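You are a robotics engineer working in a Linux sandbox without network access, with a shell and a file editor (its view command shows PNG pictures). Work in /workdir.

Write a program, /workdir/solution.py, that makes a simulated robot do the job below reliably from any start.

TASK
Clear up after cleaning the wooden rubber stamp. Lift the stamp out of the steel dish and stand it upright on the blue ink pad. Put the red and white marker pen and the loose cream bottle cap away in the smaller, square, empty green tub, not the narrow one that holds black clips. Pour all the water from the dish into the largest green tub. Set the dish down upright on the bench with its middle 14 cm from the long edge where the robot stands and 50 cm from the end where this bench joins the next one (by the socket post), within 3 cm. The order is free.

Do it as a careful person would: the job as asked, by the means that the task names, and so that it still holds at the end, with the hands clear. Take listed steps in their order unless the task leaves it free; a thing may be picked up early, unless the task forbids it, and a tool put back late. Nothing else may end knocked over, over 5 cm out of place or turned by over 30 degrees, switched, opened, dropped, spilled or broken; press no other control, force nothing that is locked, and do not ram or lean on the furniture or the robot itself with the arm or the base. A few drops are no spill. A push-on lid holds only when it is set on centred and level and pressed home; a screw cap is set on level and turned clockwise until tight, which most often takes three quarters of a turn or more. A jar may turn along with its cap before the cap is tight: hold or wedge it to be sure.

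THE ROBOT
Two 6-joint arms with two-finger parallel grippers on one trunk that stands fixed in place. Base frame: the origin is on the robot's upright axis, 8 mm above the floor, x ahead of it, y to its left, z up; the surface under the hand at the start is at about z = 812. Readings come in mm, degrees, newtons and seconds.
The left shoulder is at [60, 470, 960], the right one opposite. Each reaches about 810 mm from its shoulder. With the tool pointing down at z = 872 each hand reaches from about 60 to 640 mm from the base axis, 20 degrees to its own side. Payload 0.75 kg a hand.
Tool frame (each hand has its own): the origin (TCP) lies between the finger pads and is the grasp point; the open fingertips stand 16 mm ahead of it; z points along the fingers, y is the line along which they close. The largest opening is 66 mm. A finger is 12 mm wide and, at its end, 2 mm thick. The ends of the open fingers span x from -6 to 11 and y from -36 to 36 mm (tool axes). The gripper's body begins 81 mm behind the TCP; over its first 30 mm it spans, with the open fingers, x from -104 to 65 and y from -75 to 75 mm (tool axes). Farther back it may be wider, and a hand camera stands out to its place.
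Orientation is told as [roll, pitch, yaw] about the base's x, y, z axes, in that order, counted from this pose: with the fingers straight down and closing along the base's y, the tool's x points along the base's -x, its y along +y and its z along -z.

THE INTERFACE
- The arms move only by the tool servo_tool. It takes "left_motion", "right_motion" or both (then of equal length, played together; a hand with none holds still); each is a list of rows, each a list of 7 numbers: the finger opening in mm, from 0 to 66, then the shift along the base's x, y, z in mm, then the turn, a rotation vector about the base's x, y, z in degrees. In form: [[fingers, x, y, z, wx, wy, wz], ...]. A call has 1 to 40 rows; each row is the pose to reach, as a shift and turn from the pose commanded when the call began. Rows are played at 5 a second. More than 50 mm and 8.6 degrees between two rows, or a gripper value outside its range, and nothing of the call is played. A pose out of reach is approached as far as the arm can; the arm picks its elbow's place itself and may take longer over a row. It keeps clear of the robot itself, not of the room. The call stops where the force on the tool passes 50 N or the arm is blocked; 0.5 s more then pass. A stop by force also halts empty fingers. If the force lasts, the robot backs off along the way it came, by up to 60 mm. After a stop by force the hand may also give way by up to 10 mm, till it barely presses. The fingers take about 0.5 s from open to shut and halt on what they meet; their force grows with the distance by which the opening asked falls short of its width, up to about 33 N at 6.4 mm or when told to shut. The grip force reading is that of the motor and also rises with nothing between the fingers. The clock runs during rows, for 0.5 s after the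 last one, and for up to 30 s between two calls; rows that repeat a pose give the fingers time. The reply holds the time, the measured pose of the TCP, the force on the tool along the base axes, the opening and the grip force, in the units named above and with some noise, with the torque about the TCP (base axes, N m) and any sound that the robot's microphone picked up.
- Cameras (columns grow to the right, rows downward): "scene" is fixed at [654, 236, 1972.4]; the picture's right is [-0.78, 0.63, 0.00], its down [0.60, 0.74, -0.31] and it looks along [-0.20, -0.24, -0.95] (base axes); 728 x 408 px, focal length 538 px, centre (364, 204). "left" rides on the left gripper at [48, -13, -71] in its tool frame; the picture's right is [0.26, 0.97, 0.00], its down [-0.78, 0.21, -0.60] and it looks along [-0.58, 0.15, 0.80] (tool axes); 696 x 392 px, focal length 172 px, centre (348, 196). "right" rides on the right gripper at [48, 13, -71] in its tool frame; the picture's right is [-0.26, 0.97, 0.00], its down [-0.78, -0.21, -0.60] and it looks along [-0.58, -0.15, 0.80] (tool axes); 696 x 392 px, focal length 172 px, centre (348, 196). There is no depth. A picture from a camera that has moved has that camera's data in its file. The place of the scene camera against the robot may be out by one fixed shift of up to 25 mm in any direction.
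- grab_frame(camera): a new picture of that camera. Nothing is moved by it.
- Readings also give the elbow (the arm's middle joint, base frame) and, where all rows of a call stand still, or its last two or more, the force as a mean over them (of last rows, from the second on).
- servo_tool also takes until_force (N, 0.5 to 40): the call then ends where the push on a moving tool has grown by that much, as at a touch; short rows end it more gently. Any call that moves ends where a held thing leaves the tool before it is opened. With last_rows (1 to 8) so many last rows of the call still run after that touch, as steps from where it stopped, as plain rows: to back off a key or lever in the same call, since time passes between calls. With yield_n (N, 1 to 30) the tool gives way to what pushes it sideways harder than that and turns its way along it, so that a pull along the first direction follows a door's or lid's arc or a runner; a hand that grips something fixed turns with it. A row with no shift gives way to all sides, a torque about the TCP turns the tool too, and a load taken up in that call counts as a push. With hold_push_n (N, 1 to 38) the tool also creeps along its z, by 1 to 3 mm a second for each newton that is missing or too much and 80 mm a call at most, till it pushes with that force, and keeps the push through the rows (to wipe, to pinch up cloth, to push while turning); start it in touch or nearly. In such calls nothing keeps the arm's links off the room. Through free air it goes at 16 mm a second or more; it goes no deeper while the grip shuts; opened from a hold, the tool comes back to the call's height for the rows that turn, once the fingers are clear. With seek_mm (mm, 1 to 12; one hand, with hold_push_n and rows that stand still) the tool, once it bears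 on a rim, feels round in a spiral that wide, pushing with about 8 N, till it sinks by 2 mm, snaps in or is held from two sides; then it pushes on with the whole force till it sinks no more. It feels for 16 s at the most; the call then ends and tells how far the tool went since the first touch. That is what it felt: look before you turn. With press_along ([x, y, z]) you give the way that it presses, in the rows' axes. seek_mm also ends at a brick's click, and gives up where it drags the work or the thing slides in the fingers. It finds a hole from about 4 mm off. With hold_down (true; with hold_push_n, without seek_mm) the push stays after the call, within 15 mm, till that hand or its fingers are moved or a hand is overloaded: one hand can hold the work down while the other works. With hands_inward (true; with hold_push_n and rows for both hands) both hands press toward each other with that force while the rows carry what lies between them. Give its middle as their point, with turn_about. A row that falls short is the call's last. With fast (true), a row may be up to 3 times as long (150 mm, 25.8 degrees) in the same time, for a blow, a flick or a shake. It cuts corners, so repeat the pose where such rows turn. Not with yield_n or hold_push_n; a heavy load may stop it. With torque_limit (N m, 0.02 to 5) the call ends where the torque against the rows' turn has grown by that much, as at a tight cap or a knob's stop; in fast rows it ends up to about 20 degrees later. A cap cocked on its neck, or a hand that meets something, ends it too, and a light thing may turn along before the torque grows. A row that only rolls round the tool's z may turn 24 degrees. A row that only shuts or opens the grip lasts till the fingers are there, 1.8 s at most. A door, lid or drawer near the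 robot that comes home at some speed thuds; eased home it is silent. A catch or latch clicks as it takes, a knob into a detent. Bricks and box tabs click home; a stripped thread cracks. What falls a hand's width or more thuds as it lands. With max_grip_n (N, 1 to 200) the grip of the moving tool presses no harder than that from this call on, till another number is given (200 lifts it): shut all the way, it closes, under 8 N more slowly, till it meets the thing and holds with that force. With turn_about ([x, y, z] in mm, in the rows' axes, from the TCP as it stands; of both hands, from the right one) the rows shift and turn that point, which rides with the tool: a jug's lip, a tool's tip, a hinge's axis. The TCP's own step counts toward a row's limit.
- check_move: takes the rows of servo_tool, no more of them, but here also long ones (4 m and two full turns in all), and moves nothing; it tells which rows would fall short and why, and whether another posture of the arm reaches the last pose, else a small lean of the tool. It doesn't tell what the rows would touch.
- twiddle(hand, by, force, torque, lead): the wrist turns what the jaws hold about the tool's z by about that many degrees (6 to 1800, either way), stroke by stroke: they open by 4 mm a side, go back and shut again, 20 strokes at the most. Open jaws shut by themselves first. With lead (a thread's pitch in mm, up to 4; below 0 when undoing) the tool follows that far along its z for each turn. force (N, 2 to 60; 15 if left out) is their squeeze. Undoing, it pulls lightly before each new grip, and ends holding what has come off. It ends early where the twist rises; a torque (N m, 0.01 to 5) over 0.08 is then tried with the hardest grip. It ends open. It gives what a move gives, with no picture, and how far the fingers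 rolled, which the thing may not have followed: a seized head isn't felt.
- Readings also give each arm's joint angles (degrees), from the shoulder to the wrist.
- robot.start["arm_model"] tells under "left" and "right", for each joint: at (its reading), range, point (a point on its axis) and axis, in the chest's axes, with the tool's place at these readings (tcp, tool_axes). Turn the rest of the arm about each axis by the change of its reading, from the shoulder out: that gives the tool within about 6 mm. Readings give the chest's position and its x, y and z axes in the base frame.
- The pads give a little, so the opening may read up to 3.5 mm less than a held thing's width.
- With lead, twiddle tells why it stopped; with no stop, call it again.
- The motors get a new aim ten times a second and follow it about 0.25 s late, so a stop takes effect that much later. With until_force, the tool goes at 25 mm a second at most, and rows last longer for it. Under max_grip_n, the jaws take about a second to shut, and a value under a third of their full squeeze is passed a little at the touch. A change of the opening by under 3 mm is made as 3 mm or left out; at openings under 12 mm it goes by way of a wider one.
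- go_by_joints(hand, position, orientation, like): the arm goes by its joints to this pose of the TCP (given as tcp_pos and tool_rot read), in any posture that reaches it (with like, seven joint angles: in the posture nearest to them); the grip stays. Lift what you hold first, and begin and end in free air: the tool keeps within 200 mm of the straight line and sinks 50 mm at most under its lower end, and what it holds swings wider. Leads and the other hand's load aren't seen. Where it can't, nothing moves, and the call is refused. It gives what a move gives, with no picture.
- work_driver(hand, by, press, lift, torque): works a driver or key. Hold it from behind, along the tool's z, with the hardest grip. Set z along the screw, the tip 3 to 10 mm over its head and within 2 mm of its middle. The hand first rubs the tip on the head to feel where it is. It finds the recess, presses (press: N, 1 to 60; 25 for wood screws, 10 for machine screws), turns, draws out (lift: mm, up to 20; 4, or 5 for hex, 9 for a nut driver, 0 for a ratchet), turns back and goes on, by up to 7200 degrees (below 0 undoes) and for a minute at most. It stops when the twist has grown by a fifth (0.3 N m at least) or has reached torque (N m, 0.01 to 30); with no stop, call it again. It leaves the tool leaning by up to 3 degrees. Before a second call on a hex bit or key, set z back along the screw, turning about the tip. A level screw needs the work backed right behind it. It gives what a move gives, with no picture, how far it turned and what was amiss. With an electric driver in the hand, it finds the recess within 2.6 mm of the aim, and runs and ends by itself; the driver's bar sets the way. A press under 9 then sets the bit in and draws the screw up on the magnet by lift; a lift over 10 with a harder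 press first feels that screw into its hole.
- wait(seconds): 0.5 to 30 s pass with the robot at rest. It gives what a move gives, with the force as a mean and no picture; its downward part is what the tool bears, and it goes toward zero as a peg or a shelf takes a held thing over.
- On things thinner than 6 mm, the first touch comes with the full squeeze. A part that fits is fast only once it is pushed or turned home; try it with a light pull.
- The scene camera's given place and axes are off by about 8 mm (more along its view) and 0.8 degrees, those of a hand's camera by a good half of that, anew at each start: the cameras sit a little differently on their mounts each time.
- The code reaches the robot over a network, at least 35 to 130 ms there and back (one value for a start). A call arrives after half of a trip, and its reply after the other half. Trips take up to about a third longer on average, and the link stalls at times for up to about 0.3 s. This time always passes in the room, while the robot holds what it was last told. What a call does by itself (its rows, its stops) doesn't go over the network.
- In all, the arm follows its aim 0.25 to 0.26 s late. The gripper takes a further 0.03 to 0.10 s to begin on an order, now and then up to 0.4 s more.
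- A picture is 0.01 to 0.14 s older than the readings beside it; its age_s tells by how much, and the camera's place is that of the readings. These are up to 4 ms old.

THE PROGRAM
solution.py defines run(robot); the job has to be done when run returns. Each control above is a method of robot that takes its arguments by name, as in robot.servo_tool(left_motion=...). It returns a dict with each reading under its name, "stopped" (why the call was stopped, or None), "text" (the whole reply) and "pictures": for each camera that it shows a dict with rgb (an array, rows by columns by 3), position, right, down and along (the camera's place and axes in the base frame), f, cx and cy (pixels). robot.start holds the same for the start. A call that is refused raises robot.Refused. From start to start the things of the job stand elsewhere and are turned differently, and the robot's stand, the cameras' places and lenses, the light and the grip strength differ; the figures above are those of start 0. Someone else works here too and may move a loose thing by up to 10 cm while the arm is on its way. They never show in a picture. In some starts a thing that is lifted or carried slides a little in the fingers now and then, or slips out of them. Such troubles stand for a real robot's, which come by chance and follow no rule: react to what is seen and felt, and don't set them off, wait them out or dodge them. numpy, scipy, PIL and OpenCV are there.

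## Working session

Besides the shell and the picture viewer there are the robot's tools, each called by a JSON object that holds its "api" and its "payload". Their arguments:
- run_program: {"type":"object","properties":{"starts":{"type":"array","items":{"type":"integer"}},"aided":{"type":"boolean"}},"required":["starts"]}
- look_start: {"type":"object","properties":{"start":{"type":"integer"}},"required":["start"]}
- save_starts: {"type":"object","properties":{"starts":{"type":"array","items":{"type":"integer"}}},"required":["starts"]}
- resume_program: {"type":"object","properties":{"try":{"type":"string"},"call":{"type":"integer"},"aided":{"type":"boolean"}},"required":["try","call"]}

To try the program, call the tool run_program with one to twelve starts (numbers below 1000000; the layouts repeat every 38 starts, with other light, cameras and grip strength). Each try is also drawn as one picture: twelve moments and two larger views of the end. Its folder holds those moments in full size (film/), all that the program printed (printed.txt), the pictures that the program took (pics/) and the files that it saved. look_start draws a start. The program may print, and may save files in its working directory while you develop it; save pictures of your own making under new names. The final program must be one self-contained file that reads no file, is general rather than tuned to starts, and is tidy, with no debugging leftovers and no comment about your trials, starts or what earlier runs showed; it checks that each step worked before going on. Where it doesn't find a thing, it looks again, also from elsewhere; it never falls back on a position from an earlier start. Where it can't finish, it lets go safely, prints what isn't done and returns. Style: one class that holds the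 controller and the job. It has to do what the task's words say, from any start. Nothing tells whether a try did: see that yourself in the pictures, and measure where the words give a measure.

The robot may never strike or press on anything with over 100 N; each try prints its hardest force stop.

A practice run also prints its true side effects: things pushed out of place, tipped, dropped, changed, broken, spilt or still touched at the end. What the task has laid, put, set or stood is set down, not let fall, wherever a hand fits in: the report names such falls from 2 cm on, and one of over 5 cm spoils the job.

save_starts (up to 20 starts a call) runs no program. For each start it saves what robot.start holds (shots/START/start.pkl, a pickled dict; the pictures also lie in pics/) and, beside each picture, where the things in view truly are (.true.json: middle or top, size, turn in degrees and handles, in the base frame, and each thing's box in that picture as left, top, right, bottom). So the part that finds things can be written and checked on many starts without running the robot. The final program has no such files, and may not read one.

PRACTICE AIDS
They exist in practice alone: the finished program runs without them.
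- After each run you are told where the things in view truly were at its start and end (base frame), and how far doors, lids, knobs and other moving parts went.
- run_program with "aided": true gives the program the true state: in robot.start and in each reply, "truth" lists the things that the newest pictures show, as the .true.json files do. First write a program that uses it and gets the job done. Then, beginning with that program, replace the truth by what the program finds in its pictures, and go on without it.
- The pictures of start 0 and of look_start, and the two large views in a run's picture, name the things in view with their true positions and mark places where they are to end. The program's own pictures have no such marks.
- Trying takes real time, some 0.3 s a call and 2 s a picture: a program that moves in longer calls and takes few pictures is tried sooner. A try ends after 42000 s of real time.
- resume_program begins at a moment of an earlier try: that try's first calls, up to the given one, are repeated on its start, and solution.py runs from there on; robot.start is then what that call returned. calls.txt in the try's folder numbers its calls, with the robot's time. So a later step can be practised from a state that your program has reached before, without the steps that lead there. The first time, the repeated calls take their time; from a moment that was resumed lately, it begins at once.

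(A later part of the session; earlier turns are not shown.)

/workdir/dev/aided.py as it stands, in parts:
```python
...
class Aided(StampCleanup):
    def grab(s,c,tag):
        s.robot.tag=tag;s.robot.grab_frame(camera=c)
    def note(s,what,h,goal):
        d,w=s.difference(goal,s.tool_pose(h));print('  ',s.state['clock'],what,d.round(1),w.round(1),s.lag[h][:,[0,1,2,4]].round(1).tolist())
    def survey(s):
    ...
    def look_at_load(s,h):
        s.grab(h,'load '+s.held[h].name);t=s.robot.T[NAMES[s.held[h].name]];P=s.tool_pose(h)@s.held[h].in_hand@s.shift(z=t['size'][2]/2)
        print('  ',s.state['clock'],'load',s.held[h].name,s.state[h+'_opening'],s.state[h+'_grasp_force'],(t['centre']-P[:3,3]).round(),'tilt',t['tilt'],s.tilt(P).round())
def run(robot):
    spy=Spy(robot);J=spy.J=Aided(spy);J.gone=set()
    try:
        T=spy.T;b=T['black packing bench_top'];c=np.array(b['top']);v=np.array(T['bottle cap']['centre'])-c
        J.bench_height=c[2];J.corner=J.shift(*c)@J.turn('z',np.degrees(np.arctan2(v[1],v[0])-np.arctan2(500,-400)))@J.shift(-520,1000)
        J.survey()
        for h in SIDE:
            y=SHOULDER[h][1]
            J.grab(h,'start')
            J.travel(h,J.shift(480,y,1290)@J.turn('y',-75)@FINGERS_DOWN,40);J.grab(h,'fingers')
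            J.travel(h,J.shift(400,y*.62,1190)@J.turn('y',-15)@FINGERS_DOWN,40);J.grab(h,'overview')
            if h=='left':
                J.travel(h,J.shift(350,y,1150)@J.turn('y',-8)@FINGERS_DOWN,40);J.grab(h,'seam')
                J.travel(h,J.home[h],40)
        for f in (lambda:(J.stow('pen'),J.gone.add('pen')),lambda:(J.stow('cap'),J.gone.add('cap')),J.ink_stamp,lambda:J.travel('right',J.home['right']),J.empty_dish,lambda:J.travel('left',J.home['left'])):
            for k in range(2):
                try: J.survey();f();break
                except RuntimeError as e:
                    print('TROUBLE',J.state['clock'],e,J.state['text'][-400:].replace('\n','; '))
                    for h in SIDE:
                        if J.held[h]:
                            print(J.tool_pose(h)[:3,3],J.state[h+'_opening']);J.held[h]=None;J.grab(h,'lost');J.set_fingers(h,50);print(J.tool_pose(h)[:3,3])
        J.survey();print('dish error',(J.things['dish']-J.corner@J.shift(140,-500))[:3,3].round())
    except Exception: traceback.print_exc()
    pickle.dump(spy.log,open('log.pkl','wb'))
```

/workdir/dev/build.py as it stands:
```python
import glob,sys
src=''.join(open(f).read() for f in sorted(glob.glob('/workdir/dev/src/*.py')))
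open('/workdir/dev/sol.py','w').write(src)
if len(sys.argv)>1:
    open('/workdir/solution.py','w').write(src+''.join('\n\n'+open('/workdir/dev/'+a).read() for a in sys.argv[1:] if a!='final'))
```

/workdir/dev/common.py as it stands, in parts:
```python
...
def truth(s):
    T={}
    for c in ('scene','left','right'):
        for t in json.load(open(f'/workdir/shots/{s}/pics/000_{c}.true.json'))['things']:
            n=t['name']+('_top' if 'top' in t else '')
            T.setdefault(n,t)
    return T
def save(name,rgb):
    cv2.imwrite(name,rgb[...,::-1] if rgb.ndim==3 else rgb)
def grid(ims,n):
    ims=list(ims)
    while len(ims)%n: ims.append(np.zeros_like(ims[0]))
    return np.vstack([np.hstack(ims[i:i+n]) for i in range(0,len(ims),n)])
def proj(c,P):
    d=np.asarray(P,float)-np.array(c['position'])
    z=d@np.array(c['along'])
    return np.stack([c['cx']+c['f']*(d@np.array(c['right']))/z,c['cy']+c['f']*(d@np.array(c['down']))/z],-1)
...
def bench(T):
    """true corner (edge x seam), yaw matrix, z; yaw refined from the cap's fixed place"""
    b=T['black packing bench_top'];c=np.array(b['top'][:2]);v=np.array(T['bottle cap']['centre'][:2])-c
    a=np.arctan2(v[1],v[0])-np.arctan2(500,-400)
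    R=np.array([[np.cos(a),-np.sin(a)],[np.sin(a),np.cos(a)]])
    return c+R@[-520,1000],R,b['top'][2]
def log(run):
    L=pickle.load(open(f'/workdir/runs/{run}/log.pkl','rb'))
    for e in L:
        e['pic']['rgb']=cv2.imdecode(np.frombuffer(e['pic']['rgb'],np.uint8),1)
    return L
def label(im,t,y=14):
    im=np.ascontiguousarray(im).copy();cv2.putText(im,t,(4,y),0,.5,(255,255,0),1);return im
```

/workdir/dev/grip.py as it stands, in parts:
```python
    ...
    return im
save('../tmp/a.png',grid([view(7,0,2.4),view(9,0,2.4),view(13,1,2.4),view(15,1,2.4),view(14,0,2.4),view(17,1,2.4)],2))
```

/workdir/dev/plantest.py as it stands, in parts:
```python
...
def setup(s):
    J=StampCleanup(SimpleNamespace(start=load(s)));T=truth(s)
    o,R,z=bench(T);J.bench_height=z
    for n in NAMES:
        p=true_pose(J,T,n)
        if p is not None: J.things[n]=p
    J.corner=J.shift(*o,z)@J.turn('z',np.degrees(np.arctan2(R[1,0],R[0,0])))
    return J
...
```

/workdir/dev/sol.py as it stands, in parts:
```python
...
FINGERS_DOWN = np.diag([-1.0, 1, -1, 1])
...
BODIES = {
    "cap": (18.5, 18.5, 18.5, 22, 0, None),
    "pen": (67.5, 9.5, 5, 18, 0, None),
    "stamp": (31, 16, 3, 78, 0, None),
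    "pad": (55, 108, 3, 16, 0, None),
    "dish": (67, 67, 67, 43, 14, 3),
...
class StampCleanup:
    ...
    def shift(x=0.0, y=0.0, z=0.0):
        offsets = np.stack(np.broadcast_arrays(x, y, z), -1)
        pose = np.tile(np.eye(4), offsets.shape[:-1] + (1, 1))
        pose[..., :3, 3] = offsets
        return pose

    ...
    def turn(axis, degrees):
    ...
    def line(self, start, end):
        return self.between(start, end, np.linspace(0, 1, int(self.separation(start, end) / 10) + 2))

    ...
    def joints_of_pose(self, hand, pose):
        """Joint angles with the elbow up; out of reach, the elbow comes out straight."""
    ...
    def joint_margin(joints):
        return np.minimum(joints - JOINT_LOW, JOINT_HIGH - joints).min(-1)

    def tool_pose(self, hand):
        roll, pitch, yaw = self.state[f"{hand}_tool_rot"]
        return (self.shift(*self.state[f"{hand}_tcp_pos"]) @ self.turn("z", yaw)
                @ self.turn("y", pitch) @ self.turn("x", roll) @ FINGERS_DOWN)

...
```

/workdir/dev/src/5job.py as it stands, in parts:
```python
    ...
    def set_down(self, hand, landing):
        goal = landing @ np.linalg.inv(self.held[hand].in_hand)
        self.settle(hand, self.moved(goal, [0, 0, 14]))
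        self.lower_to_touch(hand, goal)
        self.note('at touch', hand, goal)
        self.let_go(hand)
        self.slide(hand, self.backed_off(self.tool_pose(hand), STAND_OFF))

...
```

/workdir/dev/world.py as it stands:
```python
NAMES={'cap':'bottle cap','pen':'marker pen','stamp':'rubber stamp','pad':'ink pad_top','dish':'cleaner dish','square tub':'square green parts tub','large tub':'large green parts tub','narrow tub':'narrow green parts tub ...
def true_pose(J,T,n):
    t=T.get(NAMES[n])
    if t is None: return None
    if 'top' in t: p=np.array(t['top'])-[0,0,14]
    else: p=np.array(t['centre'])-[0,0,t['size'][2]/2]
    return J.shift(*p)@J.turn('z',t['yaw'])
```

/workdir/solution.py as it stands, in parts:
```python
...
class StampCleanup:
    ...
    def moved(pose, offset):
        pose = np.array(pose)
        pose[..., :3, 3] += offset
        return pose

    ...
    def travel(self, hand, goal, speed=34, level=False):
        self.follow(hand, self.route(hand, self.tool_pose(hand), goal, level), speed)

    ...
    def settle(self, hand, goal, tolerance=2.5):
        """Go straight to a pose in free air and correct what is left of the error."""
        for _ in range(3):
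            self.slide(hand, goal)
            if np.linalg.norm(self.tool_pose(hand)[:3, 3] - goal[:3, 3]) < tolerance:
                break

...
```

```bash
cd /workdir/dev && time python3 plantest.py 2>&1 | cut -c1-200
```

```text
0 pen ^0t0c m34 c54 ^0 z33 | cap ^0t30c m18 c34 ^0 z22 | st ^0t35c m17 c32^40 t35c m30 c22 | di ^0t23c m15 c38^16 pour33^22 t23c m26 c57 1s
1 pen ^0t0c m30 c54 ^0 z48 | cap ^0t15c m19 c22 ^0 z34 | st ^13t35c m18 c34^10 t35c m43 c44 | dish NONE 1s
2 pen ^0t0c m21 c53 ^0 z33 | cap ^0t40c m11 c18 ^0 z22 | st ^0t45c m9 c25^100 t45c m30 c45 | di ^0t19c m21 c45^18 pour31^22 t19c m34 c67 1s
3 pen ^0t10c m23 c36 ^15 z34 | cap ^0t30c m17 c34 ^0 z-21 | st ^0t35c m18 c33^10 t35c m23 c27 | di ^0t23c m16 c38^18 pour31^22 t23c m23 c57 1s
4 pen ^0t0c m21 c54 ^0 z49 | cap ^0t40c m7 c18 ^30 z33 | st ^13t50c m10 c20^10 t50c m35 c44 | di ^0t23c m15 c38^18 pour32^22 t23c m25 c57 1s
5 pen ^0t30c m20 c18 ^0 z32 | cap ^0t35c m14 c26 ^28 z19 | st ^11t45c m14 c25^10 t45c m19 c45 | di ^0t19c m20 c45^18 pour31^22 t19c m38 c51 1s
6 pen ^0t0c m24 c44 ^0 z63 | cap ^0t30c m16 c34 ^0 z-8 | st ^10t35c m18 c34^10 t35c m38 c44 | di ^0t19c m24 c45^16 pour32^22 t19c m35 c24 1s
7 pen ^0t10c m17 c34 ^0 z48 | cap ^0t35c m14 c26 ^0 z-23 | st ^0t40c m15 c31^10 t40c m22 c45 | di ^0t19c m19 c45^18 pour32^22 t19c m39 c59 1s
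8 pen ^0t10c m25 c44 ^0 z34 | cap ^0t35c m18 c26 ^0 z6 | st ^8t45c m16 c26^70 t45c m34 c34 | di ^0t23c m19 c38^16 pour32^22 t23c m27 c57 1s
9 pen ^0t0c m20 c45 ^0 z63 | cap ^0t25c m19 c40 ^0 z8 | st ^0t30c m18 c34^10 t30c m30 c44 | di ^0t19c m17 c45^16 pour32^22 t19c m32 c64 1s
10 pen ^0t0c m37 c54 ^0 z49 | cap ^0t35c m13 c26 ^0 z6 | st ^10t40c m13 c31^10 t40c m18 c45 | di ^0t23c m17 c38^18 pour30^22 t23c m25 c57 1s
11 pen ^0t10c m24 c44 ^0 z48 | cap ^0t35c m13 c26 ^0 z6 | st ^10t40c m14 c31^100 t40c m22 c45 | di ^0t23c m16 c38^18 pour31^22 t23c m28 c57 1s
12 pen ^0t20c m20 c34 ^0 z49 | cap ^0t40c m9 c18 ^0 z21 | st ^0t55c m5 c17^10 t55c m21 c36 | di ^0t19c m19 c45^18 pour32^22 t19c m39 c67 1s
13 pen ^0t0c m31 c40 ^17 z33 | cap ^0t20c m20 c41 ^0 z-37 | st ^12t30c m17 c34^10 t30c m18 c38 | di ^0t19c m15 c45^16 pour33^22 t19c m32 c55 1s
14 pen ^0t0c m17 c40 ^0 z63 | cap ^0t35c m18 c26 ^0 z-23 | st ^0t40c m17 c31^10 t40c m39 c45 | di ^0t19c m23 c45^16 pour32^22 t19c m38 c36 1s
15 pen ^0t0c m34 c54 ^0 z63 | cap ^0t35c m16 c25 ^0 z-23 | st ^0t35c m16 c34^10 t35c m16 c22 | di ^0t19c m23 c45^16 pour31^22 t19c m37 c37 1s
16 pen ^0t0c m22 c54 ^0 z63 | cap ^0t30c m16 c34 ^0 z-8 | st ^0t35c m15 c33^10 t35c m28 c44 | di ^0t19c m22 c45^18 pour32^22 t19c m34 c58 1s
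17 pen ^0t0c m27 c44 ^0 z63 | cap ^0t35c m15 c26 ^0 z8 | st ^0t45c m14 c26^10 t45c m38 c45 | di ^0t19c m20 c45^16 pour32^22 t19c m38 c52 1s
18 pen ^0t0c m35 c54 ^17 z33 | cap ^0t35c m17 c26 ^0 z6 | st ^10t40c m16 c26^250 t40c m36 c21 | di ^0t19c m20 c45^16 pour32^22 t19c m35 c67 1s
19 pen ^0t10c m23 c44 ^0 z34 | cap ^0t35c m18 c26 ^0 z8 | st ^0t35c m16 c32^10 t35c m42 c44 | di ^0t19c m24 c45^16 pour32^22 t19c m32 c52 1s
20 pen ^0t10c m19 c44 ^0 z20 | cap ^0t35c m15 c26 ^0 z8 | st ^0t45c m11 c25^10 t45c m36 c45 | di ^0t30c m16 c31^18 pour33^22 t30c m26 c44 1s
21 pen ^0t0c m21 c53 ^0 z33 | cap ^0t25c m17 c39 ^0 z-22 | st ^0t30c m18 c33^10 t30c m42 c44 | di ^0t19c m16 c45^16 pour32^22 t19c m34 c65 1s
22 pen ^0t0c m23 c37 ^0 z63 | cap ^0t35c m12 c25 ^0 z22 | st ^0t45c m12 c25^10 t45c m39 c45 | di ^0t19c m21 c45^16 pour32^22 t19c m40 c62 1s
23 pen ^0t0c m32 c44 ^0 z34 | cap ^0t20c m20 c47 ^28 z35 | st ^12t30c m17 c33^10 t30c m40 c44 | di ^0t30c m15 c31^18 pour34^22 t30c m20 c44 1s
24 pen ^0t0c m19 c42 ^0 z63 | cap ^0t35c m13 c26 ^0 z8 | st ^0t45c m13 c25^10 t45c m21 c45 | di ^0t19c m20 c45^18 pour32^22 t19c m36 c67 1s
25 pen ^0t0c m21 c54 ^0 z33 | cap ^0t35c m16 c26 ^0 z23 | st ^14t35c m8 c9^10 t35c m15 c44 | di ^0t23c m18 c38^16 pour31^22 t23c m25 c57 1s
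26 pen ^0t0c m35 c54 ^0 z33 | cap ^0t30c m17 c34 ^0 z-8 | st ^0t35c m18 c32^10 t35c m22 c44 | di ^0t23c m19 c38^16 pour32^22 t23c m29 c57 1s
27 pen ^0t10c m41 c4 ^0 z29 | cap ^0t25c m20 c39 ^0 z-8 | st ^0t25c m19 c32^10 t25c m36 c43 | di ^0t19c m18 c45^18 pour31^22 t19c m34 c47 1s
28 pen ^0t0c m25 c43 ^0 z48 | cap ^0t30c m19 c34 ^0 z-8 | st ^11t30c m16 c26^70 t30c m34 c44 | di ^0t23c m19 c38^18 pour31^22 t23c m26 c57 1s
29 pen ^0t0c m37 c19 ^0 z76 | cap ^0t25c m18 c40 ^0 z-6 | st ^0t30c m19 c33^10 t30c m40 c44 | di ^0t30c m16 c31^18 pour33^22 t30c m21 c44 1s
30 pen ^0t0c m18 c46 ^0 z63 | cap ^0t40c m7 c18 ^25 z20 | st ^9t45c m12 c25^10 t45c m38 c45 | di ^0t23c m26 c38^18 pour33^22 t23c m25 c57 1s
31 pen ^0t10c m19 c26 ^0 z20 | cap ^0t35c m11 c26 ^0 z6 | st ^8t45c m14 c25^10 t45c m36 c45 | di ^0t19c m20 c45^18 pour31^22 t19c m38 c67 1s
32 pen ^0t0c m31 c22 ^0 z49 | cap ^0t25c m17 c39 ^0 z-37 | st ^0t30c m19 c33^10 t30c m23 c37 | di ^0t23c m15 c38^18 pour33^22 t23c m29 c55 1s
33 pen ^0t0c m21 c21 ^0 z63 | cap ^0t35c m15 c25 ^0 z-22 | st ^0t40c m17 c31^10 t40c m21 c45 | di ^0t19c m27 c45^16 pour32^22 t19c m39 c32 1s
34 pen ^0t0c m44 c54 ^0 z62 | cap ^0t30c m19 c34 ^0 z-37 | st ^0t30c m17 c34^100 t30c m33 c44 | di ^0t19c m21 c45^16 pour31^22 t19c m36 c33 1s
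35 pen ^0t0c m19 c54 ^0 z33 | cap ^0t35c m11 c26 ^0 z6 | st ^7t50c m11 c21^10 t50c m22 c44 | di ^0t19c m20 c45^16 pour33^22 t19c m40 c67 1s
36 pen ^0t0c m40 c54 ^0 z49 | cap ^0t20c m19 c40 ^0 z6 | st ^12t25c m20 c34^10 t25c m30 c43 | di ^0t39c m10 c22^16 pour33^22 t39c m32 c29 1s
37 pen ^0t10c m25 c44 ^0 z20 | cap ^0t35c m12 c26 ^0 z-8 | st ^6t50c m14 c21^10 t50c m17 c45 | di ^0t19c m21 c45^16 pour31^22 t19c m40 c63 1s
real	0m38.246s
user	0m37.924s
sys	0m0.494s
```

```bash
cd /workdir && python3 -c "
import sys;sys.path.insert(0,'dev')
from common import *
L=log('008_start2')
f=lambda i:label(cv2.resize(L[i]['pic']['rgb'],(696,392)),f\"{i} {L[i]['cam']} {L[i]['tag']}\")
save('tmp/a.png',grid([f(i) for i in (11,12,14,15,16,19,20,24)],2));save('tmp/b.png',grid([f(i) for i in (25,28,29,30,32,33,35,37)],2))
"
```

```text
(no output)
```

View /workdir/tmp/a.png

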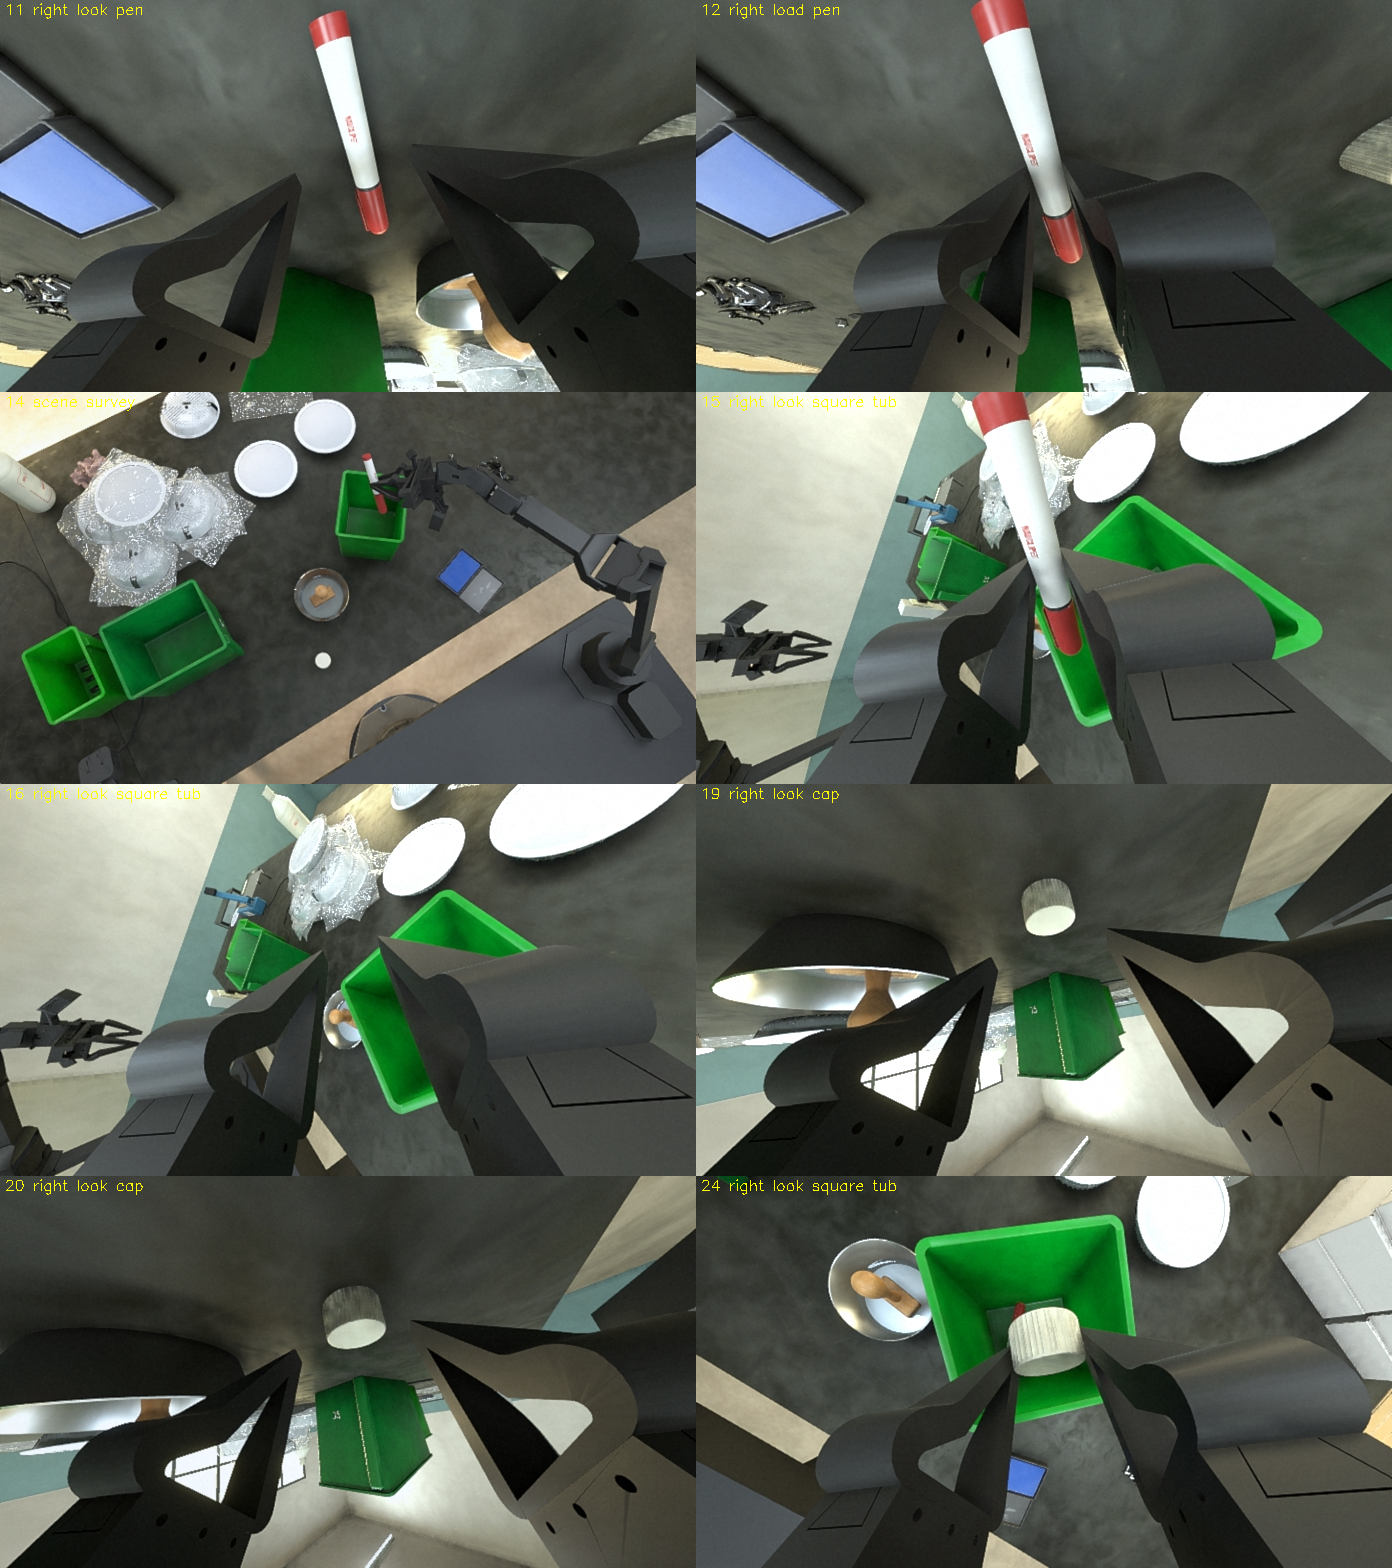

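View /workdir/tmp/b.png

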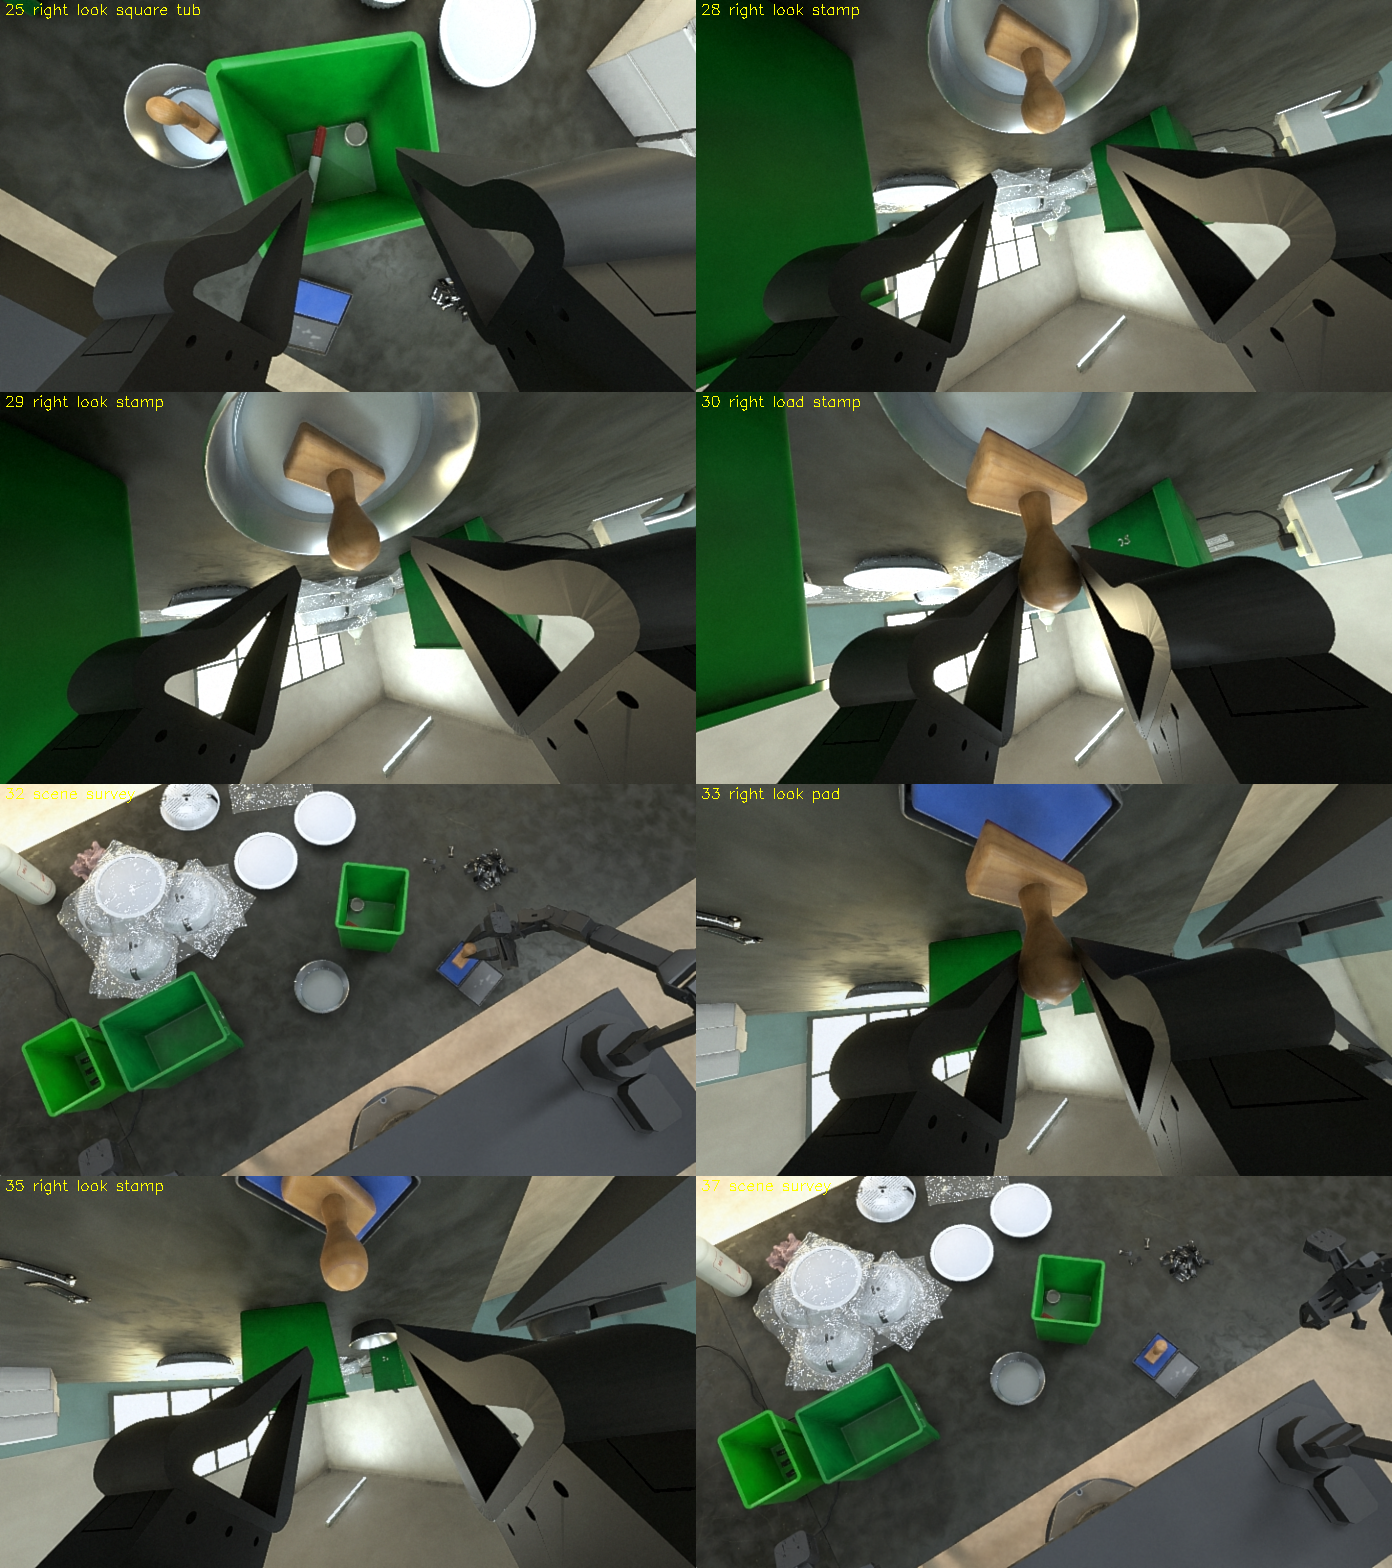

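```bash
cd /workdir/dev && cat > t1.py <<'E'
from plantest import *
J=setup(2);L=log('008_start2')
ims=[]
for h,i,poses in (('left',2,[(290,470,1190,12,-14),(330,250,1190,15,-14),(330,560,1060,5,0)]),('right',6,[(310,-470,1190,15,14),(340,-230,1200,18,14),(400,-230,1200,18,14)])):
    e=L[i];c=e['pic'];J.state=e['state'];C=np.eye(4);C[:3]=np.column_stack([c['right'],c['down'],c['along'],c['position']]);M=np.linalg.inv(J.tool_pose(h))@C
    for x,y,z,t,w in poses:
        P=J.shift(x,y,z)@J.turn('y',-t)@J.turn('z',w)@FINGERS_DOWN;q=J.joints_of_pose(h,P);print(h,q.round(),J.joint_margin(q).round())
        C=P@M;cam=dict(c,right=C[:3,0],down=C[:3,1],along=C[:3,2],position=C[:3,3]);im=((c['rgb'].mean(2)>70)*120).astype(np.uint8)[...,None].repeat(3,2)
        for s in range(38):
            T=truth(s);o,R,zz=bench(T)
            for n,col in zip(NAMES,[(255,255,255),(255,0,0),(255,160,0),(0,0,255),(0,255,255),(0,255,0),(0,160,80),(160,255,0)]):
                p=true_pose(J,T,n)
                if p is not None: cv2.circle(im,tuple(proj(cam,p[:3,3]+[0,0,BODIES[n][3]]).astype(int)),2,col,-1)
            if s%4==0:
              for a in ([0,-700],[300,0]): cv2.line(im,tuple(proj(cam,[*o,zz]).astype(int)),tuple(proj(cam,[*(o+R@a),zz]).astype(int)),(255,255,0))
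        ims.append(cv2.resize(im,None,fx=.66,fy=.66,interpolation=cv2.INTER_AREA))
save('../tmp/a.png',grid(ims,3))
E
python3 t1.py
```

```text
left [  0. -27.  91.   0. 104. -14.] 15.0
left [ 45.  -5.  71. -11. 103.  28.] 16.0
left [-20. -17. 108.   2.  84. -20.] 35.0
right [  0. -25.  90.   0. 100. -14.] 19.0
right [ 48.  -1.  66. -14. 103.  29.] 16.0
right [ 41.   8.  53. -12. 104.  22.] 15.0
```

View /workdir/tmp/a.png

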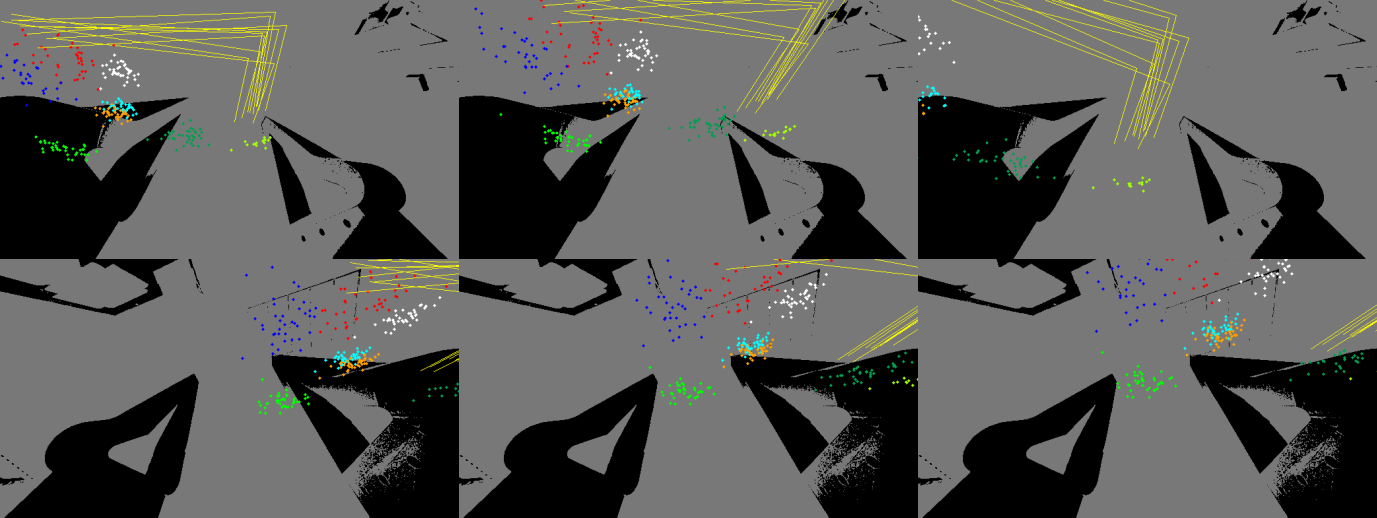

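```bash
cd /workdir && python3 - <<'E'
p='dev/aided.py';s=open(p).read()
a=s.index("            J.travel(h,J.shift(400,y*.62");b=s.index("        for f in (lambda")
s=s[:a]+'''            for x,y,z,t,w in dict(left=[(400,330,1190,20,0),(290,480,1130,8,-10)],right=[(420,-300,1190,22,0),(340,-230,1200,18,14)])[h]:
                J.travel(h,J.shift(x,y,z)@J.turn('y',-t)@J.turn('z',w)@FINGERS_DOWN,40);J.grab(h,'overview')
'''+s[b:]
s=s.replace(",J.state['text'][-400:].replace('\\n','; '))",")").replace(",s.lag[h][:,[0,1,2,4]].round(1).tolist())",")")
open(p,'w').write(s)
p='dev/src/5job.py';s=open(p).read()
s=s.replace('''        self.settle(hand, self.moved(goal, [0, 0, 14]))
''','''        self.settle(hand, self.moved(goal, [0, 0, 14]))
        self.look_at_load(hand)
''')
open(p,'w').write(s)
E
python3 dev/build.py world.py aided.py && python3 -m py_compile solution.py
```

```text
(no output)
```

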